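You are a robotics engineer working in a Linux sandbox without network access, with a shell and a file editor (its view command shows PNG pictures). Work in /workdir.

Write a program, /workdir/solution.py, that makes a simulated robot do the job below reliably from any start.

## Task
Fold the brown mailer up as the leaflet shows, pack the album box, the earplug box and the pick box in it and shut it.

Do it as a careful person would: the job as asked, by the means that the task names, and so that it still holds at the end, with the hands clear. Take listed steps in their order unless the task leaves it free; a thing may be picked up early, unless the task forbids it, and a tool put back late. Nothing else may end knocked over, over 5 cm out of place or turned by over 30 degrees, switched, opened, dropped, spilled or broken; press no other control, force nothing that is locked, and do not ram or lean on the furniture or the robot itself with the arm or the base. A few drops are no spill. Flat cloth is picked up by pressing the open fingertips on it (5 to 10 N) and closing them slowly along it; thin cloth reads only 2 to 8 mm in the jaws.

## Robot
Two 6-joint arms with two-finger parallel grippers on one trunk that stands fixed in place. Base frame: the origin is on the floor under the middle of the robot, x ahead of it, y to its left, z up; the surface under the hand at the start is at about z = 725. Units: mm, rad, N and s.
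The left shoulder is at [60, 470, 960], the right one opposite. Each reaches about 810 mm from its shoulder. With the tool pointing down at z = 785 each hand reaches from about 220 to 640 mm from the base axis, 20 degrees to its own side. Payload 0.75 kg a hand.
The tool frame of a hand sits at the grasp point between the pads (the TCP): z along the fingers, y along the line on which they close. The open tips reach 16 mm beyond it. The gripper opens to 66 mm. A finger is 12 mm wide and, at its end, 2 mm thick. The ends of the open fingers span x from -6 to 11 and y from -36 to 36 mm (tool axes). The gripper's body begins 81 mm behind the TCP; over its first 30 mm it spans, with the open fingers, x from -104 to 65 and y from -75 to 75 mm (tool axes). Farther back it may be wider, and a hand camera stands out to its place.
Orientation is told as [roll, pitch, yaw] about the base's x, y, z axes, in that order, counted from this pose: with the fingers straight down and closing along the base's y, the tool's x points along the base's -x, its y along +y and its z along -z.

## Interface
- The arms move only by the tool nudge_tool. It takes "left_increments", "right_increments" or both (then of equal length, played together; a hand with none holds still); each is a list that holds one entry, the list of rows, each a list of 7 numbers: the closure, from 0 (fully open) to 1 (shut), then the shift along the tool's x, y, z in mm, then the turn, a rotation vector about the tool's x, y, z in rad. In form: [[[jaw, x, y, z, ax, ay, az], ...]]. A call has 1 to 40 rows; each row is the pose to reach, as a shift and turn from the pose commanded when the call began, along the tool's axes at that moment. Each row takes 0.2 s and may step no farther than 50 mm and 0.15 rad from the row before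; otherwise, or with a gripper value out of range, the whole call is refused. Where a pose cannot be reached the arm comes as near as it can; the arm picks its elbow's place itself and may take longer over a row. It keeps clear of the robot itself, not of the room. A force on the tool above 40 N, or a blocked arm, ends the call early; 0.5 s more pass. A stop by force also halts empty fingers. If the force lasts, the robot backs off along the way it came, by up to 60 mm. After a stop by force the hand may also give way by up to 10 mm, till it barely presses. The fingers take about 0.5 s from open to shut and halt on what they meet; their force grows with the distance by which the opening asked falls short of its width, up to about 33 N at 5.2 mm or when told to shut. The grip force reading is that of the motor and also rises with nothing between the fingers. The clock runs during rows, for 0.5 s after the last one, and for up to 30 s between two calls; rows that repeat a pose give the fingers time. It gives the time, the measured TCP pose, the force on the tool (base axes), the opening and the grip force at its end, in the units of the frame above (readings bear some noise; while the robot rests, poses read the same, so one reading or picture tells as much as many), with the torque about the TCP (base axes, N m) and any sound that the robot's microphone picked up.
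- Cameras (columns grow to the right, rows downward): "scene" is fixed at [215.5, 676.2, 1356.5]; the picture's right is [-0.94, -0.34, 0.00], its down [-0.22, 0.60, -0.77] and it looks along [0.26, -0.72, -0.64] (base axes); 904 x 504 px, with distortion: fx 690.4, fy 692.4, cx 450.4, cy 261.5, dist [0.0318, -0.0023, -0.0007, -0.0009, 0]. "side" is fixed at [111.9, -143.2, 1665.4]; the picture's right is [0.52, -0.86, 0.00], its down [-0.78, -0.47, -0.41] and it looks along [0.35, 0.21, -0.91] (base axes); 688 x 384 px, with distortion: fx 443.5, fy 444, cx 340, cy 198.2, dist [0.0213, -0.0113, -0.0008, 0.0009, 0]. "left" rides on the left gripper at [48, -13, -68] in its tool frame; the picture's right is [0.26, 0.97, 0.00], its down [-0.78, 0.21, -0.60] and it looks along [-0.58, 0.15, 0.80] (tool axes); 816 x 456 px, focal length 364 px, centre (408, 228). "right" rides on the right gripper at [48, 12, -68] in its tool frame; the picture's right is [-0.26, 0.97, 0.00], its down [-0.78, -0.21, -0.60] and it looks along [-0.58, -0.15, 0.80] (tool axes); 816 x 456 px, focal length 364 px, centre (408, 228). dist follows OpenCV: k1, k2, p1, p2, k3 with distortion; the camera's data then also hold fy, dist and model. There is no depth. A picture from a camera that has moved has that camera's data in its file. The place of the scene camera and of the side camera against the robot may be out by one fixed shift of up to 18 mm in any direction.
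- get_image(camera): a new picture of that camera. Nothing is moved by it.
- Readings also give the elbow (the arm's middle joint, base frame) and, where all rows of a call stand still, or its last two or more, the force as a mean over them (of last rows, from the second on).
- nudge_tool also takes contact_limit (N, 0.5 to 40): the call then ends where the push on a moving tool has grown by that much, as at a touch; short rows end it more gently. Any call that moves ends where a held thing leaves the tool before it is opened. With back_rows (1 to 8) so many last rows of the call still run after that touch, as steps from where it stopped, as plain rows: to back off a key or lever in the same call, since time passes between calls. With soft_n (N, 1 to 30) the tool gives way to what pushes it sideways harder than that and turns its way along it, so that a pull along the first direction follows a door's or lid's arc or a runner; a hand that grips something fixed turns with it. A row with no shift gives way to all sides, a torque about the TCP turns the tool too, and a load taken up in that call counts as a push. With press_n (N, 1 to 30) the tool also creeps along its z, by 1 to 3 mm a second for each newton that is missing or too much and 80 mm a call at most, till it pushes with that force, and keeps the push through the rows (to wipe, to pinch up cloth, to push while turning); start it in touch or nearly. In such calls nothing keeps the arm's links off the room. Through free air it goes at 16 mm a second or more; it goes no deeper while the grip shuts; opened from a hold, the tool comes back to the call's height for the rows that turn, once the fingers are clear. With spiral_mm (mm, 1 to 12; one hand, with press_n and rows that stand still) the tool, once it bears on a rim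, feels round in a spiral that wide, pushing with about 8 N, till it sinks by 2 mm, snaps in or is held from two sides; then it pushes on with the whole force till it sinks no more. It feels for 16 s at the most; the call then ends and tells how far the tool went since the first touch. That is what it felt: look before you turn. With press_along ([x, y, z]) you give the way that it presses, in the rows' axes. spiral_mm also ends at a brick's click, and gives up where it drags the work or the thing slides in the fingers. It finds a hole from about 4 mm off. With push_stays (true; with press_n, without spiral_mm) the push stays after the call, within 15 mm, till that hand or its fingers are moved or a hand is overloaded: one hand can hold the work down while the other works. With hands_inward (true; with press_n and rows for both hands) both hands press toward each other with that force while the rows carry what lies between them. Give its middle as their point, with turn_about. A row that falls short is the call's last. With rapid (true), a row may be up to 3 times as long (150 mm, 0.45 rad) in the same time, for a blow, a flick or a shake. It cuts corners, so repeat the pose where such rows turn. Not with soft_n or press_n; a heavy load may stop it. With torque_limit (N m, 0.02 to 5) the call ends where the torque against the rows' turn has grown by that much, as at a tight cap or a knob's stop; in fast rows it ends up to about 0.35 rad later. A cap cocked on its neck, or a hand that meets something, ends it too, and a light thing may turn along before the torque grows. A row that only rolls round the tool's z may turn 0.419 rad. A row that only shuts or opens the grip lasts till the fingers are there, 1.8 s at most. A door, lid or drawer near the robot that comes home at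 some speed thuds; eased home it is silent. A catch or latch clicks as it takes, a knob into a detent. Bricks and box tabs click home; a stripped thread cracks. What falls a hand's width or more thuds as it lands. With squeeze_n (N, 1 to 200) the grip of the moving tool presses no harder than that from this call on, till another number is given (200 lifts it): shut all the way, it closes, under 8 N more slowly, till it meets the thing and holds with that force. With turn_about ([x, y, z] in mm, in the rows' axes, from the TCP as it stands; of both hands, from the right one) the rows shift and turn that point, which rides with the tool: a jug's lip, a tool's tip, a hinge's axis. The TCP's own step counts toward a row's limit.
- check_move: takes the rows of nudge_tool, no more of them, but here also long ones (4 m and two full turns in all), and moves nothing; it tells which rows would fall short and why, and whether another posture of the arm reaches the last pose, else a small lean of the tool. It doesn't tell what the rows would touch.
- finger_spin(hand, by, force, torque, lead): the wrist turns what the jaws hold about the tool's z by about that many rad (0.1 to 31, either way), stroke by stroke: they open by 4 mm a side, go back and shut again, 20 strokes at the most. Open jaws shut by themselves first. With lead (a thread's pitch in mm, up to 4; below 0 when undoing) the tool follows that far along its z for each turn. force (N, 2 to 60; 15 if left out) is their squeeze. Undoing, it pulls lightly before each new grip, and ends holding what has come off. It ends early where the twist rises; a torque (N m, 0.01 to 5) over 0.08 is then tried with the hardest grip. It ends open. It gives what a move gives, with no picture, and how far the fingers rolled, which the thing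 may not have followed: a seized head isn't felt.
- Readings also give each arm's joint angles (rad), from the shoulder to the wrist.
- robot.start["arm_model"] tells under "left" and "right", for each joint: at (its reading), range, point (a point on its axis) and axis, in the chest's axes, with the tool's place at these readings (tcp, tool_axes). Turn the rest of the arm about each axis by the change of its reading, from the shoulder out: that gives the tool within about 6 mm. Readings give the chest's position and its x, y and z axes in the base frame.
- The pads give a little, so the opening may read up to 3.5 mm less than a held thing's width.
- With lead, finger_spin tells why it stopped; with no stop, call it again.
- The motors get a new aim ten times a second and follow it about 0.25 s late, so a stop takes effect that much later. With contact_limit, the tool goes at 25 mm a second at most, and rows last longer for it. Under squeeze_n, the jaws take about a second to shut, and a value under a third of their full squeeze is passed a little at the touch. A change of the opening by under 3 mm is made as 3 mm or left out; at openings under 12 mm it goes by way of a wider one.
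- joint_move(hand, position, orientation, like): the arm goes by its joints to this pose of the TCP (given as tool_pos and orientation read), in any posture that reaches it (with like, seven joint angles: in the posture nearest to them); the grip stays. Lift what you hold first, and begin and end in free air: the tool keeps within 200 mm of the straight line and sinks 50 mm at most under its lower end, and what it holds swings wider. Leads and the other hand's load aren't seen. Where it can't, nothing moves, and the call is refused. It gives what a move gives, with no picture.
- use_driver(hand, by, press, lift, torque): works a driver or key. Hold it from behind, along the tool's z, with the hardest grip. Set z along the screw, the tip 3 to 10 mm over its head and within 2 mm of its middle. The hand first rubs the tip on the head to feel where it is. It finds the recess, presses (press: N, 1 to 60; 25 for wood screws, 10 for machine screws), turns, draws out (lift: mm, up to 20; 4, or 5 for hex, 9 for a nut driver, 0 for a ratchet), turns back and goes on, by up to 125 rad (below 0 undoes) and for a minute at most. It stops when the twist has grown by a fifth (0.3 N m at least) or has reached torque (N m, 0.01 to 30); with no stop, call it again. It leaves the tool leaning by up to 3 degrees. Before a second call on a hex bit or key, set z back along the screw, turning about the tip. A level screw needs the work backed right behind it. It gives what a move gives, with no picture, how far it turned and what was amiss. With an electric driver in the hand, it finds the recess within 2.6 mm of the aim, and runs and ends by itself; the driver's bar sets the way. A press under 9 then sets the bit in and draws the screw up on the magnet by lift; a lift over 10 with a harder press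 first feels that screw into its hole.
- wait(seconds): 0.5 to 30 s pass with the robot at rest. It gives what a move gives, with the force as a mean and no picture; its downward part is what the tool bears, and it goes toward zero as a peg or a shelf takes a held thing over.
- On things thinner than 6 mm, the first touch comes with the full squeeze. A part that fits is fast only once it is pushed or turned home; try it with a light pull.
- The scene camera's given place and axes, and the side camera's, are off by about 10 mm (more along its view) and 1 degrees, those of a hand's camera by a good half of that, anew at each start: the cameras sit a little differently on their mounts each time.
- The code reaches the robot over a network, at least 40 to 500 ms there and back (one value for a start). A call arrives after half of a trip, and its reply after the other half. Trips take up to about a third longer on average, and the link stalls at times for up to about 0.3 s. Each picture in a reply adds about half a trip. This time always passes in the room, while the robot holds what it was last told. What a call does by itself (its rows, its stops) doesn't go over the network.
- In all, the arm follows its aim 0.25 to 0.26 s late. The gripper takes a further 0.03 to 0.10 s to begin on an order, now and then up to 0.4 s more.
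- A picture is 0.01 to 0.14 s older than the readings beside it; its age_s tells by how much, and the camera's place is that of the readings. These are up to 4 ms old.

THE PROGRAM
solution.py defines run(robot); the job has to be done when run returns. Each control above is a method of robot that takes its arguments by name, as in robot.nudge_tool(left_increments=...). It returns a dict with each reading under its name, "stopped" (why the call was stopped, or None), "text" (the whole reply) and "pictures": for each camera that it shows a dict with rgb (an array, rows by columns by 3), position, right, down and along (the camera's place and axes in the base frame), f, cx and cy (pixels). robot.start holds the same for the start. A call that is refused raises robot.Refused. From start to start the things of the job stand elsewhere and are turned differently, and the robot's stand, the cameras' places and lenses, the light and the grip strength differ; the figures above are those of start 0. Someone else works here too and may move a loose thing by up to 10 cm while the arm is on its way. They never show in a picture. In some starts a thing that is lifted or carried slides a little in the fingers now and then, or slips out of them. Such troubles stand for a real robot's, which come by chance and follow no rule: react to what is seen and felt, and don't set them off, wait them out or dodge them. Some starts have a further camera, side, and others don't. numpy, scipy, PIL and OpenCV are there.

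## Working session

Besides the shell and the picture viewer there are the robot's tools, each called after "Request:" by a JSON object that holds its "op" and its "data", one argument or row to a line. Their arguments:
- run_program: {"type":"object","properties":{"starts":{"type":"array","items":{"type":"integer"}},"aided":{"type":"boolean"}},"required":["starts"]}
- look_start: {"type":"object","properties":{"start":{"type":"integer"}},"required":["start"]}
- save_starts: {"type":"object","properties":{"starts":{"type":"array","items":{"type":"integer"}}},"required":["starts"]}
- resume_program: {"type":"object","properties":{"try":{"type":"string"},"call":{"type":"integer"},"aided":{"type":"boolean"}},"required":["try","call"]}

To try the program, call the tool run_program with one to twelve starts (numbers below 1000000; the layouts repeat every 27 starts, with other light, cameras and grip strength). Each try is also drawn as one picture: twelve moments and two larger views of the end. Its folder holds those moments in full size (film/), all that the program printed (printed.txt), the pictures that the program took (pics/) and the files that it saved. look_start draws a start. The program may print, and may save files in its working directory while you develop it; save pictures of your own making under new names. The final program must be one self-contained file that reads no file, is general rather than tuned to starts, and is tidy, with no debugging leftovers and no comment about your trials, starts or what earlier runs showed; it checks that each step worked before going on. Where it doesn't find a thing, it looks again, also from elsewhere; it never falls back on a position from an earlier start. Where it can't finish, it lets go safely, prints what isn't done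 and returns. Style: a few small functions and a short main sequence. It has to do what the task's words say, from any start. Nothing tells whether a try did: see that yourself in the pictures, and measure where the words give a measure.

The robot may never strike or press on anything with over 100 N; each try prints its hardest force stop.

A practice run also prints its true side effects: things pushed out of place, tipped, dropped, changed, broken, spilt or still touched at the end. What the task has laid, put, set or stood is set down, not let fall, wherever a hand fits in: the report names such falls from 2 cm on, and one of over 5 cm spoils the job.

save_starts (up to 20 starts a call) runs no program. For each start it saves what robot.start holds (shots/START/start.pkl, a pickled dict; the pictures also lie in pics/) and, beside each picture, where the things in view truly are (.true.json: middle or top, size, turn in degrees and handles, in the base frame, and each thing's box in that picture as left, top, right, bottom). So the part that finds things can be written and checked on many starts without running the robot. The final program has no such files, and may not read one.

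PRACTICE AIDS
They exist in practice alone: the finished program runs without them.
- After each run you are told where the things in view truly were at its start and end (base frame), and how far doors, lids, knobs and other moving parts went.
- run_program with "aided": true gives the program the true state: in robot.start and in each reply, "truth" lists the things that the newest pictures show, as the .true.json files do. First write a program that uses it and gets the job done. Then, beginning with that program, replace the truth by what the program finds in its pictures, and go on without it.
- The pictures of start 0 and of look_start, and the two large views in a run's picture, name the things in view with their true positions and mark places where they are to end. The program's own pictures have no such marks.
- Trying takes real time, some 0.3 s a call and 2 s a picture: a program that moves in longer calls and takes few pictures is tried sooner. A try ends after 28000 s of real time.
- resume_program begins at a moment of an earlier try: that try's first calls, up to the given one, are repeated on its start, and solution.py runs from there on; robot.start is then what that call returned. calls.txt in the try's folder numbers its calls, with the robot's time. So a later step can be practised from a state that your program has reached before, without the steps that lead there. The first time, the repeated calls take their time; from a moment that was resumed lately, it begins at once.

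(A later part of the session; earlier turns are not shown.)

```bash
cd /workdir; cat s2/c_motion.py
```

```text
# ---------------------------------------------------------------- motion

SAG = np.array([0, 2.25, 2.6, 15, 20, 0]) / 1000
FRICTION = np.array([4.5, 6.0, 10.5, 5.0, 5.0, 7.0]) / 1000
FRICTION_PER_LOAD = np.array([0, 0.85, 0, 0, 0, 0]) / 1000
STIFFNESS = np.array([55.0, 250.0, 220.0, 80.0, 80.0, 30.0])

# A waypoint: the place between the fingertips, the tool's axes, the opening, and the push of the fingertips.
Step = namedtuple("Step", "p R width push", defaults=[np.zeros(3)])


class Arm:
    """One arm, with a model of its errors and of its soft joints."""

    def __init__(self, body, hand):
        self.body, self.hand, self.side = body, hand, SIDE[hand]
        self.errors, self.lag, self.sense = np.zeros(14), np.zeros((2, 6)), np.zeros(6)
        self.read(body.robot.start)
        self.resync()

    def read(self, reply):
        self.q, self.width = joints_of(reply, self.hand), reply[self.hand + "_gripper_width"]

    def resync(self):
        self.sent = fk(self.hand, self.q)
        self.goal = Step(*self.pose(), self.width)

    def pose(self):
        p, R = true_pose(self.hand, self.q, self.errors)
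        return p + TIP * R[:, 2], R

    def joints(self, step):
        """The joint readings at which the fingertips really are at this waypoint."""
        q = ik(self.hand, step.p - TIP * step.R[:, 2], step.R)
        return q - joint_error(self.hand, q, self.errors)

    def step_at(self, q, width):
        p, R = true_pose(self.hand, q, self.errors)
        return Step(p + TIP * R[:, 2], R, width)

    def aim(self, q, sense, push):
        """The joint command that brings the soft joints to q, turning in that sense, with the fingertips pushing so."""
        load = gravity_torque(self.hand, q)
        axes, points, p, R = chain(self.hand, q)
        strain = np.cross(axes, (p + TIP * R[:, 2] - points) / 1000) @ push / STIFFNESS
        learnt = self.lag.mean(0) + sense * (self.lag[1] - self.lag[0]) / 2
        return q - SAG * load + sense * (FRICTION + FRICTION_PER_LOAD * abs(load)) + learnt + strain

    def commands(self, steps):
        """Joint commands and openings that follow these waypoints."""
        last, sense = (self.joints(self.goal), self.sense) if self.goal.push.any() else (self.q.copy(), np.zeros(6))
        out = []
        for step in steps:
            q = self.joints(step)
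            turns = abs(q - last) > 0.0012
            sense, last = np.where(turns, np.sign(q - last), sense), np.where(turns, q, last)
            out.append((self.aim(q, sense, step.push), step.width))
        self.sense, self.goal = sense, steps[-1]
        return out

    def learn(self):
        """Takes note of how far each joint stays behind after a move through free air."""
        miss = self.joints(self.goal) - self.q
        for j in np.flatnonzero(self.sense):
            self.lag[int(self.sense[j] > 0), j] += 0.3 * np.clip(miss[j], -0.006, 0.006)

    def ease(self, step):
        """How far, roughly in degrees, a waypoint is from the arm's limits and from a straight wrist."""
        q = self.joints(step)
        reach = np.linalg.norm(UPPER_ARM) + FOREARM - np.linalg.norm(step.p - (TIP + HAND) * step.R[:, 2] - shoulder(self.hand))
        return min(reach, np.degrees(min(q[4] - 0.1, *(q - JOINT_RANGE[:, 0]), *(JOINT_RANGE[:, 1] - q))))

    def move(self, path, speed=100, **options):
        self.body.move({self: path}, speed, **options)

    def travel(self, step, speed=220):
        self.body.travel({self: step}, speed)


def blend(a, b, t):
    return Step(a.p + t * (b.p - a.p), a.R @ rotmat(t * rotvec(a.R.T @ b.R)), a.width + t * (b.width - a.width), a.push + t * (b.push - a.push))


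def span(a, b):
    return max(np.linalg.norm(b.p - a.p), 330 * np.linalg.norm(rotvec(a.R.T @ b.R)), abs(b.width - a.width) / 2, np.linalg.norm(b.push - a.push), 0.01)


def timed(paths, speed):
    """Cuts paths with equally many waypoints into rows that are played together, easing in and out."""
    spans = np.max([[span(a, b) for a, b in zip(path, path[1:])] for path in paths], axis=0)
    marks = np.r_[0, np.cumsum(spans)]
    stride, done, stops = speed / 5, 0.0, []
    while done < marks[-1]:
        done += min(stride, max(0.6 * (marks[-1] - done), 2.0), max(1.5 * done, 0.5 * stride))
        stops.append(done)
    parts = np.interp(stops, marks, np.arange(len(marks)))
    index = np.minimum(parts.astype(int), len(spans) - 1)
    return [[blend(path[i], path[i + 1], part - i) for part, i in zip(parts, index)] for path in paths]


class Body:
    """Both arms, and what is known of the things on the table."""

    def __init__(self, robot):
        self.robot, self.heard = robot, ""
        self.left, self.right = self.arms = [Arm(self, hand) for hand in SIDE]
        self.mailer, self.angles, self.fast, self.boxes, self.table = None, {}, set(), {}, None
        self.cameras = {name: None for name in robot.start["pictures"] if name not in SIDE}

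    def take(self, reply):
        for arm in self.arms:
            arm.read(reply)
        self.heard = reply.get("heard") or ""
        return reply

    def send(self, commands, **options):
        for first in range(0, len(next(iter(commands.values()))), 40):
            rows = {arm.hand + "_increments": [[]] for arm in commands}
            for arm, command in commands.items():
                p0, R0 = arm.sent
                for q, width in command[first:first + 40]:
                    arm.sent = p, R = fk(arm.hand, q)
                    row = [np.clip(1 - width / 66, 0, 1), *(R0.T @ (p - p0)), *rotvec(R0.T @ R)]
                    rows[arm.hand + "_increments"][0].append([round(float(x), 5) for x in row])
            stopped = self.take(self.robot.nudge_tool(**rows, **options))["stopped"]
            if stopped:
                for arm in commands:
                    arm.resync()
                raise Stopped(stopped)

    def move(self, paths, speed=100, free=False, hold=0, rest=True, **options):
        """Moves each arm through its waypoints. Free moves touch nothing; with rest, the joints' friction is let off at the end."""
        count = max(map(len, paths.values()))
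        rows = timed([[arm.goal, *path, *path[-1:] * (count - len(path))] for arm, path in paths.items()], speed)
        commands = {}
        for arm, steps in zip(paths, rows):
            commands[arm] = arm.commands(steps + steps[-1:] * (1 + hold))
            if rest:
                commands[arm].append((arm.aim(arm.joints(arm.goal), arm.sense / 2, arm.goal.push), arm.goal.width))
        self.send(commands, **options)
        if free:
            for arm in paths:
                arm.learn()

    def travel(self, goals, speed=220):
        """Takes hands through free air to these waypoints, by their joints."""
        paths = {arm: [arm.step_at(q, goal.width) for q in np.linspace(arm.joints(arm.goal), arm.joints(goal), 13)[1:-1]] + [goal]
                 for arm, goal in goals.items()}
        self.move(paths, speed, free=True)

    def jump(self, arm, step):
        """Goes to a waypoint in free air; from then on the commanded pose is known exactly."""
        arm.sent, arm.goal = fk(arm.hand, arm.aim(arm.joints(step), 0, step.push)), step
        angles = Rotation.from_matrix(arm.sent[1] @ DOWN).as_euler("xyz")
        self.take(self.robot.joint_move(hand=arm.hand, position=arm.sent[0].tolist(), orientation=angles.tolist()))
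```

```bash
cd /workdir; cat s2/d_vision.py s2/e_find.py
```

```text
# ---------------------------------------------------------------- pictures

HAND_CAMERA = {hand: (np.array([47.6, -12.7 * s, -67.5]),
                      np.array([[0.256 * s, 0.967, 0], [-0.776, 0.2055 * s, -0.5965], [-0.5765, 0.1527 * s, 0.8027]]))
               for hand, s in SIDE.items()}


# Each thing's hue against the table's white and its tolerance (degrees), and the saturation that tells it from the table.
TINTS = {"mailer": (58, 15, 0.15), "earplug": (182, 18, 0.25), "pick": (84, 11, 0.36), "album": (-61, 22, 0.22)}
CELL = 4
PLAN = np.stack([*np.mgrid[100:740:CELL, -560:560:CELL], np.full((160, 280), TABLE_Z)], -1)


def ramp(x, low, high):
    return np.clip((x - low) / (high - low), 0, 1)


def against_table(image):
    """Hue, saturation and brightness, measured against the palest neutral surface in the picture."""
    logs, light = np.log(image + 2), image.mean(2)
    red, yellow = logs[..., 0] - logs[..., 1], logs[..., 1] - logs[..., 2]
    warmth = red + yellow
    pale = (abs(warmth - 0.15) < 0.3) & (abs(red - 0.4 * warmth) < 0.1)
    pale[0, 0] = True
    pale &= light >= 0.65 * np.percentile(light[pale], 95)
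    pale &= warmth <= np.percentile(warmth[pale], 15) + 0.12
    red, yellow = red - np.median(red[pale]), yellow - np.median(yellow[pale])
    return np.degrees(np.arctan2(yellow, red)), np.hypot(red, yellow), light / np.median(light[pale])


class View:
    """A picture, with its camera's place c and axes R (rows: right, down, along)."""

    def __init__(self, picture, arm=None, mount=None):
        self.arm, self.smooth = arm, cv2.GaussianBlur(picture["rgb"].astype(np.float32), (0, 0), 0.8) + 1
        self.focal = np.array([picture["f"], picture.get("fy", picture["f"])])
        self.centre, self.dist = np.array([picture["cx"], picture["cy"]]), np.array(picture.get("dist", np.zeros(5)))
        self.c, self.R = mount or (np.array(picture["position"], float), np.array([picture[k] for k in ("right", "down", "along")]))
        self.hue, self.saturation, self.light = against_table(self.smooth)
        self.table = ramp(self.saturation, 0.21, 0.09) * ramp(self.light, 0.45, 0.65)
        if arm:
            self.q = arm.q.copy()
            self.place(arm.errors)

    def place(self, errors):
        p, R = true_pose(self.arm.hand, self.q, errors)
        offset, axes = HAND_CAMERA[self.arm.hand]
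        self.c, self.R = p + R @ (offset + errors[8:11]), axes @ rotmat(errors[11:14]) @ R.T

    def project(self, points):
        local = (points - self.c) @ self.R.T
        depth = np.maximum(local[..., 2], 5.0)
        x, y = local[..., 0] / depth, local[..., 1] / depth
        if self.dist.any():
            k1, k2, p1, p2, k3 = self.dist
            r2 = np.minimum(x * x + y * y, 2.0)
            gain = 1 + r2 * (k1 + r2 * (k2 + r2 * k3))
            x, y = x * gain + 2 * p1 * x * y + p2 * (r2 + 2 * x * x), y * gain + p1 * (r2 + 2 * y * y) + 2 * p2 * x * y
        return np.stack([x, y], -1) * self.focal + self.centre

    def sees(self, pixels, margin=3):
        return np.all((pixels > margin) & (pixels < np.array(self.smooth.shape[1::-1]) - margin), axis=-1)

    def sample(self, image, pixels):
        return cv2.remap(image, pixels.astype(np.float32), None, cv2.INTER_LINEAR)

    def likeness(self, name):
        """How much each pixel looks like that thing, from 0 to 1."""
        hue, tolerance, saturation = TINTS[name]
        astray = abs((self.hue - hue + 180) % 360 - 180)
        return ramp(astray, 1.3 * tolerance, tolerance) * ramp(self.saturation, 0.6 * saturation, 1.4 * saturation) * ramp(self.light, 0.12, 0.2)

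    def focus(self, name):
        """Sets the evidence: for each pixel, how much it looks like that thing and how much like what may lie behind it."""
        thing = self.likeness(name)
        if name in BOXES:
            thing = cv2.morphologyEx(thing, cv2.MORPH_CLOSE, np.ones((7, 7) if self.arm else (3, 3)))
            thing = np.maximum(thing, cv2.erode(binary_fill_holes(thing > 0.5).astype(np.float32), np.ones((3, 3))))
        others = np.max([self.table, *(self.likeness(other) for other in TINTS if other != name)], axis=0)
        self.evidence = np.dstack([thing, np.minimum(others, 1 - thing)]).astype(np.float32)

    def from_above(self, image, height=0):
        """An image of this view, laid on the plan of the table."""
        points = PLAN + (0, 0, height)
        return self.sample(image, self.project(points)) * ((points - self.c) @ self.R[2] > 20)


def look(body, camera):
    arm = next((arm for arm in body.arms if arm.hand == camera), None)
    return View(body.robot.get_image(camera=camera)["pictures"][camera], arm, body.cameras.get(camera))


def look_round(body, *arms):
    return [look(body, camera) for camera in [*body.cameras, *(arm.hand for arm in arms)]]


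# ---------------------------------------------------------------- calibration on the flat blank

def rim_samples(polygon, step=5):
    points, outward = [], []
    for a, b in zip(polygon, np.roll(polygon, -1, 0)):
        length = np.linalg.norm(b - a)
        if length > 7 and max(a[0], b[0]) > -119 or length > 30:
            for t in np.linspace(2.5 / length, 1 - 2.5 / length, int(length / step) + 1):
                points.append([*(a + t * (b - a)), 0])
                outward.append([(a - b)[1] / length, (b - a)[0] / length, 0])
    return np.array(points), np.array(outward)


RIM, RIM_OUT = rim_samples(OUTLINE)
ERROR_SPREAD = np.array([0.02, 0.015, 0.015, 0.04, 0.04, 0.04, 0.001, 0.002, 4, 4, 8, 0.008, 0.008, 0.008])


def blank_edges(view, pose, radius):
    """Finds the blank's rim within radius pixels of where it is expected: its points, normals and places in the picture."""
    out = RIM_OUT @ rz(pose[3]).T
    own = RIM + np.outer(((view.c - placed(pose, RIM)) * out).sum(1) < 0, [0, 0, CARD])
    points = placed(pose, own)
    expected = view.project(points)
    along = view.project(points + np.cross(out, [0, 0, 1])) - expected
    normal = along[:, ::-1] * [-1, 1] / (np.linalg.norm(along, axis=1)[:, None] + 1e-9)
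    normal *= np.sign(((view.project(points + out) - expected) * normal).sum(1))[:, None]
    steps = np.arange(-radius - 7, radius + 7.01, 0.5)
    colour = view.sample(view.smooth, expected[:, None] + steps[:, None] * normal[:, None]) + 1
    rise, inner, outer = colour[:, 16:-12, 2] - colour[:, 12:-16, 2], colour[:, :-28], colour[:, 24:-4]
    browner = np.log(inner[..., 0] / inner[..., 2] * outer[..., 2] / outer[..., 0]) > 0.2
    score = rise * (browner & (inner[..., 0] > 0.4 * outer[..., 0]) & (outer[..., 2] > inner[..., 2])) * np.exp(-0.5 * (steps[14:-14] / radius) ** 2)
    i, j = np.arange(len(own)), np.clip(score.argmax(1), 1, rise.shape[1] - 2)
    fine = np.clip(0.5 * (rise[i, j - 1] - rise[i, j + 1]) / np.minimum(rise[i, j - 1] - 2 * rise[i, j] + rise[i, j + 1], -1e-3), -1, 1)
    found = expected + normal * (steps[14:-14][j] + 0.5 * fine)[:, None]
    good = (score[i, j] > 8) & view.sees(expected) & view.sees(found) & ((points - view.c) @ view.R[2] > 20)
    return own[good], normal[good], found[good]


def edge_misses(view, pose, edges):
    own, normal, found = edges
    return ((view.project(placed(pose, own)) - found) * normal).sum(1)


def match_blank(view, pose, radii):
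    """Shifts the view's camera till the blank's rim fits the picture, and returns the rim as found."""
    for radius in radii:
        edges, c, R = blank_edges(view, pose, radius), view.c, view.R

        def misses(x):
            view.c, view.R = c + x[3:], R @ rotmat(x[:3] / 300)
            return np.r_[edge_misses(view, pose, edges), x * 0.02]
        miss = misses(least_squares(misses, np.zeros(6), loss="cauchy", f_scale=max(radius / 6, 0.5), max_nfev=20).x)
    return tuple(e[abs(miss[:-6]) < 1.2] for e in edges)


def calibrate(body, sightings):
    """Fits the arms' errors and the blank's pose to the rims found in the hands' views; returns the misfit in pixels."""
    def unpack(x):
        pose = np.array([*(body.mailer[:2] + x[:2]), TABLE_Z + x[2], body.mailer[3] + x[3] / 200])
        return pose, dict(zip(body.arms, x[4:].reshape(2, -1) * ERROR_SPREAD))

    def misses(x):
        pose, errors = unpack(x)
        for view, _ in sightings:
            view.place(errors[view.arm])
        return np.concatenate([x[4:], x[:4] / [20, 20, 0.5, 20], *(0.5 * edge_misses(view, pose, edges) for view, edges in sightings)])
    x = np.r_[np.zeros(4), np.ravel([arm.errors / ERROR_SPREAD for arm in body.arms])]
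    for loss in ("linear", "soft_l1"):
        x = least_squares(misses, x, loss=loss, f_scale=2, max_nfev=8).x
    misfit = 2 * np.sqrt(np.mean(misses(x)[len(x):] ** 2))
    body.mailer, errors = unpack(x)
    for arm in body.arms:
        q = arm.joints(arm.goal)
        arm.errors = errors[arm]
        arm.goal = arm.step_at(q, arm.goal.width)
    return misfit


# ---------------------------------------------------------------- finding things

def box_outline(name):
    return mirrored([(-1, 1), (1, 1)]) * BOXES[name][:2] / 2


def on_plan(pose, outline):
    """The cells of the plan that an outline covers."""
    corners = (placed(pose, np.c_[outline, np.zeros(len(outline))])[:, :2] - PLAN[0, 0, :2]) / CELL
    return cv2.fillPoly(np.zeros(PLAN.shape[:2], np.uint8), [np.round(corners[:, ::-1] * 8).astype(np.int32)], 1, shift=3)


def spot(views, name, region=1):
    """The rough pose of the flat blank or of a box, or None where it is not seen."""
    outline, height = (OUTLINE, CARD) if name == "mailer" else (box_outline(name), BOXES[name][2])
    thing = np.max([view.from_above(view.likeness(name), height) for view in views], axis=0) * region
    table = np.max([view.from_above(view.table, height) for view in views], axis=0)
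    evidence = (thing - 0.5 * table * (1 - thing)).astype(np.float32)
    size, best = int(np.linalg.norm(outline, axis=1).max() / CELL) + 1, (0.25, None)
    for yaw in np.radians(np.arange(-180, 180, 4) if name == "mailer" else np.arange(-90, 90, 5)):
        corners = outline @ rz(yaw)[:2, :2].T / CELL + size
        shape = cv2.fillPoly(np.zeros((2 * size + 1,) * 2, np.float32), [np.round(corners[:, ::-1] * 8).astype(np.int32)], 1, shift=3)
        score = cv2.filter2D(evidence, -1, shape / shape.sum(), borderType=cv2.BORDER_CONSTANT)
        if score.max() > best[0]:
            best = score.max(), np.array([*PLAN[np.unravel_index(score.argmax(), score.shape)], yaw])
    return best[1]


def table_middle(views):
    """The y of the table's middle; each edge is judged only from above the table, where nothing under it shows."""
    y, covered = PLAN[0, :, 1], 0
    for view in views:
        top = np.max([view.table, *(view.likeness(name) * (view.light > 0.45) for name in TINTS)], axis=0)
        covered = np.maximum(covered, view.from_above(top) * ((y - view.c[1]) * np.sign(y) > -80))
    share = (covered[(abs(PLAN[:, 0, 0] - 370) < 100)] > 0.5).mean(0)
    return max(y[abs(y) < 200], key=lambda middle: share @ np.interp(abs(y - middle) - TABLE_HALF, (-2, 2, 40, 42), (1, -1, -1, 0)))


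# ---------------------------------------------------------------- fitting a shape to its outline in the pictures

def silhouette(view, solids):
    mask = np.zeros(view.hue.shape, np.uint8)
    for solid in solids:
        cv2.fillConvexPoly(mask, cv2.convexHull(np.int32(view.project(solid) * 8)), 1, shift=3)
    return mask


def covered(views, solids):
    """How many pixels of the thing these prisms cover, and how many of its background."""
    return sum(view.evidence[silhouette(view, solids) > 0].sum(0) for view in views)


def edge_samples(solids):
    """Points along all edges of the prisms, each as two corners' numbers and its share of the way between them."""
    first, samples = 0, []
    for solid in solids:
        n = len(solid) // 2
        for i, j in [pair for k in range(n) for pair in ((k, (k + 1) % n), (n + k, n + (k + 1) % n), (k, n + k))]:
            count = int(np.linalg.norm(solid[i] - solid[j]) / 5)
            samples += [(first + i, first + j, (k + 0.5) / count) for k in range(count)]
        first += len(solid)
    i, j, t = np.array(samples).T
    return i.astype(int), j.astype(int), t[:, None]


def points_at(solids, samples, ahead=0.0):
    corners, (i, j, t) = np.vstack(solids), samples
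    return corners[i] + (t + ahead) * (corners[j] - corners[i])


def outline_in(view, solids, samples, reach):
    """Finds the thing's outline within reach (mm) of that of the prisms: the samples' numbers, the normals and the places."""
    points, mask = points_at(solids, samples), silhouette(view, solids).astype(np.float32)
    pixels = view.project(points)
    along = view.project(points_at(solids, samples, 0.02)) - pixels
    normal = along[:, ::-1] * [-1, 1] / (np.linalg.norm(along, axis=1)[:, None] + 1e-9)
    outward = np.diff(view.sample(mask, pixels[:, None] + normal[:, None] * [[1.5], [-1.5]]))
    depth = (points - view.c) @ view.R[2]
    index = np.flatnonzero((abs(outward[:, 0]) > 0.9) & view.sees(pixels) & (depth > 20))
    if not len(index):
        return index, normal[index], pixels[index]
    pixels, normal, radius = pixels[index], (normal * np.sign(outward))[index], np.maximum(reach * view.focal[0] / depth[index, None], 2)
    steps = np.arange(-int(radius.max()) - 4, int(radius.max()) + 5)
    profile = view.sample(view.evidence, pixels[:, None] + steps[:, None] * normal[:, None]) @ np.float32([1, -1])
    inside, outside = profile[:, :-7] + profile[:, 1:-6] + profile[:, 2:-5], profile[:, 5:-2] + profile[:, 6:-1] + profile[:, 7:]
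    before, after, steps = profile[:, 3:-4], profile[:, 4:-3], steps[3:-4]
    score = np.minimum(inside, -outside) * (before > 0) * (after <= 0) * np.exp(-0.5 * (steps / radius) ** 2) * (abs(steps) <= radius + 1)
    i, j = np.arange(len(index)), score.argmax(1)
    found = pixels + normal * (steps[j] + before[i, j] / np.maximum(before - after, 1e-3)[i, j])[:, None]
    good = score[i, j] > 0.9
    return index[good], normal[good], found[good]


def fit(views, name, shape, guess, spread, trials=()):
    """Fits a shape, a function from parameters to prisms, to a thing; returns the parameters and the share of it that agrees.

    Each of the trials is a list of changes of the parameters, of which the one that covers the thing best is taken first.
    """
    for view in views:
        view.focus(name)
    x, samples = np.array(guess, float), edge_samples(shape(guess))
    for changes in trials:
        x = max(x + changes, key=lambda y: covered(views, shape(y)) @ [1, -1] - 10 * np.linalg.norm((y - guess) / spread))
    guess = x
    for reach in (14, 8, 4, 2.5):
        solids, scale = shape(x), reach / 2.5
        outlines = [outline_in(view, solids, samples, reach) for view in views]

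        def misses(y):
            points = points_at(shape(y), samples)
            miss = np.concatenate([((view.project(points[index]) - found) * normal).sum(1) for view, (index, normal, found) in zip(views, outlines)])
            return np.r_[(y - guess) / spread, 0.7 * np.sign(miss) * np.sqrt(np.log1p((miss / scale) ** 2))]
        x = least_squares(misses, x, x_scale=spread, max_nfev=8).x
    thing, background = covered(views, shape(x))
    return x, thing / (thing + background + 50)


def varied(count, index, changes):
    return np.outer(changes, np.eye(count)[index])


def table_pose(x):
    return np.array([x[0], x[1], TABLE_Z, np.radians(x[2])])


def box_solid(name):
    return prism(box_outline(name), BOXES[name][2])


def fit_box(views, name, pose):
    """The exact pose of a box that lies at about this pose, or None."""
    trials = [varied(3, 2, range(-90, 90, 15)), varied(3, 0, range(-24, 25, 6)), varied(3, 1, range(-24, 25, 6))] * 2
    x, share = fit(views, name, lambda x: [placed(table_pose(x), box_solid(name))], [*pose[:2], np.degrees(pose[3])], np.array([30, 30, 90]), trials)
    return table_pose(x) if share > 0.5 else None


def fit_mailer(body, views, creases, wide=False):
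    """Fits the mailer's pose and its loose creases, trying all angles for those named; returns the share of it that agrees."""
    free = [crease for crease in PANELS if crease in creases or crease in body.angles and crease not in body.fast]

    def shape(x):
        angles = {**body.angles, **dict(zip(free, x[3:]))}
        return [placed(table_pose(x), folded(angles, panel, solid)) for panel, solid in SOLIDS.items()]
    guess = np.array([*body.mailer[:2], np.degrees(body.mailer[3]), *(body.angles.get(crease, 0) for crease in free)])
    trials = [varied(len(guess), 3 + free.index(crease), range(-96, 97, 8)) for crease in creases]
    if wide:
        trials = [varied(len(guess), i, np.arange(-8, 9) * step / k) for k in (1, 1, 3) for i, step in enumerate((15, 15, 5))] + trials
    x, share = fit(views, "mailer", shape, guess, np.r_[10, 10, 4, [10] * len(free)] * (5 if wide else 1), trials)
    return table_pose(x), dict(zip(free, x[3:])), share


def inspect(body, lookers, creases=()):
    """Looks where the mailer is and how its creases stand."""
    views = look_round(body, *lookers)
    for wide in (False, True):
        pose, angles, share = fit_mailer(body, views, creases, wide)
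        if share > 0.9:
            body.mailer = pose
            return body.angles.update(angles)
    raise Failed("the mailer does not look as it should")
```

```bash
cd /workdir; sed -n 1,330p s2/f_ops.py
```

```text
# ---------------------------------------------------------------- waypoints

FLAT, NONE = CARD + 0.2, (0, 0, 0)
BENCH = np.array([368.0, 0, TABLE_Z, 0])


def at(pose, point, axes, width, finger=0, push=NONE):
    """The waypoint that puts a fingertip (+1 or -1 along the tool's y; 0: between them) on a point of a thing's frame."""
    R = rz(pose[3]) @ axes
    return Step(placed(pose, point) - R @ [4, finger * width / 2, 0], R, float(width), rz(pose[3]) @ push)


def way(arm, point, axes, width=0, finger=0, push=NONE):
    """A waypoint in the mailer's frame, told as for the left hand and mirrored for the right one."""
    flip, (yaw, lean, toward) = np.array([1, arm.side, 1]), axes
    return at(arm.body.mailer, flip * point, tool(yaw * arm.side, lean, toward * arm.side), width, finger * arm.side, flip * push)


def off(arm, step, u=0, v=0, z=0):
    """A waypoint without its push, shifted along the mailer's axes, v toward the arm's own side."""
    return step._replace(p=step.p + rz(arm.body.mailer[3]) @ (u, v * arm.side, z), push=np.zeros(3))


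OVERVIEWS = [(330, 290, 990), (330, 150, 990), (440, 330, 960)]


def overview(arm, place=OVERVIEWS[0]):
    """A waypoint high over the arm's own side of the table."""
    return Step(np.multiply(place, [1.0, arm.side, 1.0]), tool(0, 20, 0), 66.0)


def retire(*arms):
    """Takes hands to where they are out of the way and look at the mailer."""
    arms[0].body.travel({arm: way(arm, (-20, 185, 165), (-90, 6, 90), 66) for arm in arms})


def back_off(arm):
    """Lets go, draws the hand back and up, and settles where it is commanded to be."""
    opened = arm.goal._replace(width=min(arm.width + 14, 66.0), push=np.zeros(3))
    drawn = opened._replace(p=opened.p - 55 * opened.R[:, 2] * (opened.p[2] < TABLE_Z + 160))
    raised = drawn._replace(p=np.maximum(drawn.p, (0, -np.inf, TABLE_Z + 140)) + (0, 40 * arm.side, 0))
    arm.move([opened], 200, hold=2)
    arm.move([drawn, raised], 100)
    arm.body.jump(arm, raised)


# ---------------------------------------------------------------- holding the blank down

def press(arms, spot, axes, width, push):
    body = arms[0].body
    body.travel({arm: way(arm, (spot[0], spot[1] + 25, 75), axes, width) for arm in arms})
    body.move({arm: [way(arm, (*spot, z), axes, width) for z in (35, 8)] for arm in arms}, 200, free=True)
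    body.move({arm: [way(arm, (*spot, FLAT), axes, width, push=f) for f in (NONE, push)] for arm in arms}, 50)


def press_side(*arms, force=18):
    press(arms, (0, 144), (-90, 38, 90), 62, (0, 0, -force))


def let_go(*arms):
    arms[0].body.move({arm: [off(arm, arm.goal), off(arm, arm.goal, z=30), off(arm, arm.goal, v=30, z=80)] for arm in arms}, 180, rest=False)


def drag(body, goal):
    """Slides the mailer to another pose under the two hands that bear on it."""
    start, paths = body.mailer, {}
    poses = np.linspace(start, goal, 6)
    for arm in body.arms:
        own = rz(start[3]).T @ (arm.goal.p - start[:3])
        places = [placed(pose, own) for pose in poses]
        paths[arm] = [Step(p, rz(pose[3] - start[3]) @ arm.goal.R, arm.goal.width, 3.5 * d / max(np.linalg.norm(d), 1) - (0, 0, 6))
                      for pose, p, d in zip(poses, places, np.gradient(places, axis=0))]
    body.move(paths, 60, hold=2, rest=False)
    body.mailer = goal


# ---------------------------------------------------------------- front and back wall

END = {"front": -1, "back": 1}


def prise_ear(arm, holder, wall):
    """Pushes a fingertip against the rim of a flat ear and swings the ear up by it, so that it stays a little raised."""
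    u, rim, radius, axes = 82 * END[wall], 124.7, 44.7, (0, 25, 90)

    def on_rim(angle, force, down=0):
        c, s = np.cos(np.radians(angle)), np.sin(np.radians(angle))
        return way(arm, (u, rim - radius + radius * c + s, CARD / 2 + radius * s - c), axes, 40, 1, (0, -force * c, -force * s - down))
    press([holder], (u, 30), (-90, 25, 90), 46, (0, -4, -17))
    arm.travel(way(arm, (u, rim + 20, 60), axes, 40, 1))
    arm.move([way(arm, (u, rim + 7, z), axes, 40, 1) for z in (30, 6)], 200, free=True)
    arm.move([way(arm, (u, rim + 6, 0), axes, 40, 1, (0, 0, f)) for f in (0, -3)] + [on_rim(0, 0, 3), on_rim(0, 10, 3)], 30, rest=False)
    arm.move([on_rim(a, 10 - a / 15) for a in (4, 8, 12, 20, 30, 40, 57)], 22, rest=False)
    arm.move([off(arm, arm.goal), off(arm, arm.goal, v=25, z=8), off(arm, arm.goal, v=35, z=50)], 120, rest=False)
    let_go(holder)
    arm.body.angles[wall + " ear", arm.side] = 24


def under_wall(arm, wall, angle):
    """The lower finger under the end of the front or back wall."""
    spot = 104 * END[wall], np.interp(angle, (0, 30, 60), (77, 73, 68))
    place, push = face({wall: angle}, wall, spot, np.interp(angle, (0, 15, 40), (0, 3.3, 2.6)))
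    if wall == "front":
        axes = np.clip(angle - 20, 0, 75), np.interp(angle, (0, 90, 130), (53, 55, 42)), 90
    else:
        axes = -np.clip(angle - 50, 0, 25), np.interp(angle, (0, 30), (53, 60)), 90
    return way(arm, place + (0, 0, 1.5 * (angle < 5)), axes, 60, 1, push + (0, np.interp(angle, (0, 20, 60), (-4, -2, 0)), 0))


def raise_wall(arm, holder, wall):
    """Slides a finger under the raised ear and swings the wall up."""
    def low(v, z, push=NONE):
        return way(arm, (104 * END[wall], v, z), (0, 53, 90), 60, 1, push)
    if wall == "back":
        top, rest = 72, 30
        press([holder], (-10, 25), (-90, 25, 90), 46, (0, -1, -16))
    else:
        top, rest = 120, 63
        press([holder], (12, 15), (0, 0, 0), 60, (0, 0, -18))
    arm.travel(low(150, 50))
    arm.move([low(142, 25), low(142, 4)], 150, free=True)
    arm.move([low(110, 2), low(90, 1.5, (0, -1, -1)), under_wall(arm, wall, 0)], 45, rest=False)
    arm.move([under_wall(arm, wall, a) for a in range(4, top + 1, 4)], 50, hold=4, rest=False)
    arm.move([off(arm, under_wall(arm, wall, a)) for a in np.linspace(top - 7, rest - 8, 5)], 100)
    arm.move([off(arm, arm.goal, v=65, z=10), off(arm, arm.goal, v=95, z=40)], 150)
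    let_go(holder)
    arm.body.angles[wall] = rest


def swing_lid(arm):
    """Swings the back wall over by the far end of the lid."""
    def behind(angle, force):
        place, push = face({"back": angle}, "tuck", (232, 52), force)
        return way(arm, place, (-np.clip(angle + 25, 55, 95), 60, 90), 40, 1, push)
    start = arm.body.angles["back"] - 5
    first, last = behind(start, 0), behind(66, 0)
    arm.travel(off(arm, first, -70, 130, 50))
    arm.move([off(arm, first, v=50), first], 200, free=True)
    arm.move([behind(a, 0.7) for a in np.linspace(start + 2, 135, 9)], 130, hold=6, rest=False)
    arm.move([behind(a, 0) for a in np.linspace(135, 66, 6)] + [off(arm, last, v=95), off(arm, last, -70, 140)], 200)
    arm.body.angles["back"] = 70


# For each wall: its angle, the fingertips' distance from its crease and their v, the tool's axes, and the push.
OVERFOLD = {
    "back": [(56, 82, 62, (0, 60, 54), 0), (75, 82, 62, (0, 60, 50), 1), (105, 62, 50, (0, 55, 42), 2), (122, 60, 30, (0, 45, 35), 3),
             (135, 60, 15, (0, 35, 30), 4), (145, 60, 10, (0, 30, 30), 7), (155, 60, 10, (0, 28, 30), 11), (165, 60, 10, (0, 26, 30), 15)],
    "front": [(42, 56, 45, (0, 40, 95), 0), (70, 52, 45, (0, 30, 95), 1), (100, 55, 35, (0, 22, 130), 2.5), (122, 58, 20, (0, 28, 165), 3),
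              (135, 58, 10, (0, 32, 170), 4), (145, 58, 5, (0, 35, 175), 7), (155, 58, 5, (0, 37, 175), 11), (165, 58, 5, (0, 38, 175), 15)]}


def on_wall(arm, wall, angle, r, v, axes, force):
    place, push = face({wall: angle}, wall, ((49 + r) * END[wall], v), force)
    return way(arm, place, axes, push=push)


def overfold(arm, wall):
    """Presses a wall far beyond upright, so that it springs back to about upright."""
    path = [on_wall(arm, wall, *row) for row in OVERFOLD[wall]]
    arm.travel(off(arm, path[0], -20 * (wall == "back"), 140, 50))
    arm.move([off(arm, path[0], v=100, z=35), off(arm, path[0], v=40, z=8), path[0]], 200, free=True)
    arm.move(path[1:5], 80, rest=False)
    arm.move(path[5:], 15, hold=15, rest=False)
    arm.move([off(arm, step) for step in path[:0:-1]] + [off(arm, path[1], v=110, z=45), off(arm, path[1], -30 * (wall == "back"), 150, 50)], 140)
    arm.body.angles.update({wall: 88, (wall + " ear", 1): -35, (wall + " ear", -1): -35})


def stand_back(arm, angle):
    """Pushes the back wall upright again."""
    def behind(back, toward, force):
        place, push = face({"back": back, "lid": 4}, "lid", (131, 62), force)
        return way(arm, place, (0, 60, toward), push=push)
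    path = [behind(64, 54, 0), behind(78, 50, 0.5), behind(angle, 46, 1)]
    aside = [off(arm, path[0], -45, 185, 25), off(arm, path[0], v=120, z=25)]
    arm.travel(aside[0])
    arm.move([aside[1], off(arm, path[0], v=40), path[0]], 200)
    arm.move(path[1:], 80, hold=10, rest=False)
    arm.move([off(arm, path[1]), off(arm, path[0], v=30), *aside[::-1]], 150)
    arm.body.angles["back"] = 85


# ---------------------------------------------------------------- ears and side walls

def on_front(arm, z, width, push=0):
    return way(arm, (-50.5, 36 + 0.6 * (z - 50), z), (-90, 33, 90), width, push=(0, 0, -push))


def grip_front(arm):
    """Takes the front wall between the fingers and bears down on it."""
    arm.travel(off(arm, on_front(arm, 105, 50), v=40, z=15))
    arm.move([on_front(arm, z, 50) for z in (105, 50)], 200, free=True)
    arm.move([on_front(arm, 50, 0)], 60, hold=2, squeeze_n=200)
    arm.move([on_front(arm, 50, 0, 12)])


def leave_front(arm):
    held = off(arm, arm.goal)
    opened = held._replace(width=30.0)
    arm.move([held])
    arm.move([opened, opened._replace(width=31.0), off(arm, opened, v=36, z=60), off(arm, opened, v=80, z=80)], 150)


def on_ear(arm, wall, angle, force=0.0):
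    ear = wall + " ear", 1
    if wall == "front":
        place, push = face({wall: 90, ear: angle}, ear, (-80, 114), force)
        return way(arm, place - (np.interp(angle, (0, 60, 135), (6, 5, 0)), 0, 0), (5, 56, 98), push=push)
    place, push = face({wall: 86 + 5.5 * force * np.cos(np.radians(angle)), ear: angle}, ear, (73, 114), force)
    return way(arm, place + (np.interp(angle, (0, 60, 135), (4, 3, 0)), 0, 0), (-60, 60, np.interp(angle, (0, 90), (95, 110))), push=push)


def fold_ear(arm, wall):
    first, last = on_ear(arm, wall, -68), on_ear(arm, wall, 70)
    arm.travel(off(arm, first, v=100, z=50))
    arm.move([off(arm, first, v=45, z=10), first], 200, free=True)
    arm.move([on_ear(arm, wall, a, 2) for a in np.linspace(-40, 139 + 3 * END[wall], 14)], 50, hold=12, rest=False)
    arm.move([on_ear(arm, wall, a) for a in (120, 95)] + [last, off(arm, last, v=55, z=20), off(arm, last, v=120, z=55)], 130)
    arm.body.angles[wall + " ear", arm.side] = 75


def side_angles(outer, rolled, side=1):
    top = min(0.75 * rolled, 90)
    return {("outer", side): outer, ("top", side): top, ("inner", side): rolled - top}


def under_side(arm, angle, force=0.0):
    place, push = face(side_angles(angle, min(angle, 12) * force), ("inner", 1), (-15, 208), force)
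    return way(arm, place, (0, 53, 90), 56, 1, push)


def raise_side(arm, holder):
    """The holder lifts the mailer, so that a finger gets under the side wall's end; that finger swings the wall up."""
    def low(v, z):
        return way(arm, (-15, v, z), (0, 53, 90), 56, 1)
    body, held = arm.body, holder.goal
    tilt = rz(body.mailer[3]) @ rx(np.radians(6) * arm.side) @ rz(-body.mailer[3])
    arm.travel(low(250, 70))
    body.move({holder: [off(holder, held), off(holder, held, z=16)._replace(R=tilt @ held.R)], arm: [low(250, 50), low(250, 5)]}, 150)
    arm.move([low(208, 4)])
    body.move({holder: [off(holder, held), held], arm: [under_side(arm, a) for a in (6, 10)]}, 60, rest=False)
    arm.move([under_side(arm, a, 1) for a in np.linspace(20, 88, 8)], rest=False)
    arm.move([under_side(arm, a) for a in (70, 45)] + [off(arm, under_side(arm, 45), 0, v, z) for v, z in ((55, 0), (60, 65))], 200)
    body.angles.update(side_angles(42, 0, arm.side))


def leaning(out, back):
    """The axes of a hand that closes along v and leans to its own side and toward the robot by these angles."""
    R = rx(-np.radians(out)) @ ry(-np.radians(back))
    lean, toward = np.degrees(np.arccos(R[2, 2])), np.degrees(np.arctan2(R[1, 2], R[0, 2]))
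    return np.degrees(rotvec((tool(0, lean, toward) @ DOWN).T @ R)[2]), lean, toward


def rolling(arm, outer, rolled, force=2.0):
    """One finger on the inner wall; the hand twists so that the other one ends outside of the outer wall."""
    spot = np.interp(rolled, (30, 110), (0, 10)), np.interp(rolled, (10, 70, 110, 160), (208, 200, 200, 204))
    place, push = face(side_angles(outer, rolled), ("inner", 1), spot, force)
    out = np.interp(rolled, (0, 12, 45, 90, 135, 180), (56, 48, 30, 18, 10, 2))
    width = np.clip((90 - place[1]) / np.cos(np.radians(out)), 0, 64) + np.interp(rolled, (60, 90, 150), (64, 6, 0))
    yaw, lean, toward = leaning(out, np.interp(rolled, (0, 45, 80, 110), (0, 5, 14, 20)))
    return way(arm, place, (yaw - np.interp(rolled, (0, 12, 50), (90, 120, 180)), lean, toward), min(width, 64), 1, push)


def astride(arm, z, width, v=80, push=0):
    return way(arm, (12, v, z), (-180, 19, 180), width, push=(0, 0, -push))


def roll_side(arm):
    """Stands the side wall up, rolls it over the ears and squeezes it flat."""
    first = rolling(arm, 34, 0, 0)
    arm.travel(off(arm, first, v=70, z=85))
    arm.move([off(arm, first, v=60, z=15), off(arm, first, v=35, z=-5), first], 200)
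    arm.move([rolling(arm, *row) for row in [(50, 3), (70, 10), (90, 12)]], 90, rest=False)
    arm.move([rolling(arm, 90, a) for a in (30, 45, 60, 75, 90)], 90, rest=False)
    arm.move([rolling(arm, 90, a) for a in (105, 120, 135, 150)] + [astride(arm, 15, 38, 66)], 60, rest=False)
    arm.move([astride(arm, 16, 24, 73), astride(arm, 18, 9), astride(arm, 18, 0)], 25, hold=3, squeeze_n=200)
    if not ("click" in arm.body.heard or seat(arm)):
        raise Failed(f"the {arm.hand} wall did not lock")
    locked = {"front": 90, "back": 90, ("front ear", arm.side): 90, ("back ear", arm.side): 90, **side_angles(90, 180, arm.side)}
    arm.body.angles.update(locked)
    arm.body.fast.update(locked)


def seat(arm):
    """Slides the fingers down the rolled wall; tells whether its tab clicked into the slot."""
    for squeeze in (11, 14, 17):
        arm.move([astride(arm, 18, 13)], 200)
        arm.move([astride(arm, 18, 0)], 200, hold=3, squeeze_n=squeeze)
        heard = arm.body.heard
        arm.move([astride(arm, 16, 0, push=10), astride(arm, 8, 0, push=10 + squeeze)], 20, hold=3)
        if "click" in heard + arm.body.heard:
            return True
    return False


def leave_side(arm):
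    held = off(arm, arm.goal)
    opened = held._replace(width=30.0)
    arm.move([held, off(arm, opened, z=2)], squeeze_n=200)
    arm.move([off(arm, opened, -26, 0, 76), off(arm, opened, -34, 50, 102)], 200)


def open_lid(arm):
    """Bends the lid back, out of the way of the hands."""
    def inside(angle, force=0.0):
        place, push = face({"back": 89, "lid": angle}, "lid", (190, 50), -force)
        return way(arm, place, (-90, 55, 158), push=push)
    first = inside(22)
    arm.travel(off(arm, first, -40, 90))
    arm.move([off(arm, first, -25, 30), first], 200)
    arm.move([inside(a, 1) for a in np.linspace(5, -62, 6)], 80, hold=8, rest=False)
    arm.move([inside(a) for a in np.linspace(-62, 0, 4)] + [off(arm, first, -30, 110)], 150)
    arm.body.angles["lid"] = -27


# ---------------------------------------------------------------- the lid

WING = "wing", 1
# A hold on a flap: the flap, the spot on it, the bearing from which the hand comes, and which finger is inside.
WING_HOLD, DRIVING_HOLD, TUCK_HOLD = (WING, (176, 114), 30, -1), (WING, (179, 107), 20, -1), ("tuck", (254, 54), 72, 1)


def on_side(arm, z, width, push=0):
    return way(arm, (-17 - 0.4 * (z - 58), 80, z), (-180, 25, 180), width, push=(0, 0, -push))


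def grip_side(arm):
    arm.travel(off(arm, on_side(arm, 100, 36), v=70, z=20))
    arm.move([on_side(arm, z, 36) for z in (100, 58)], 150, free=True)
```

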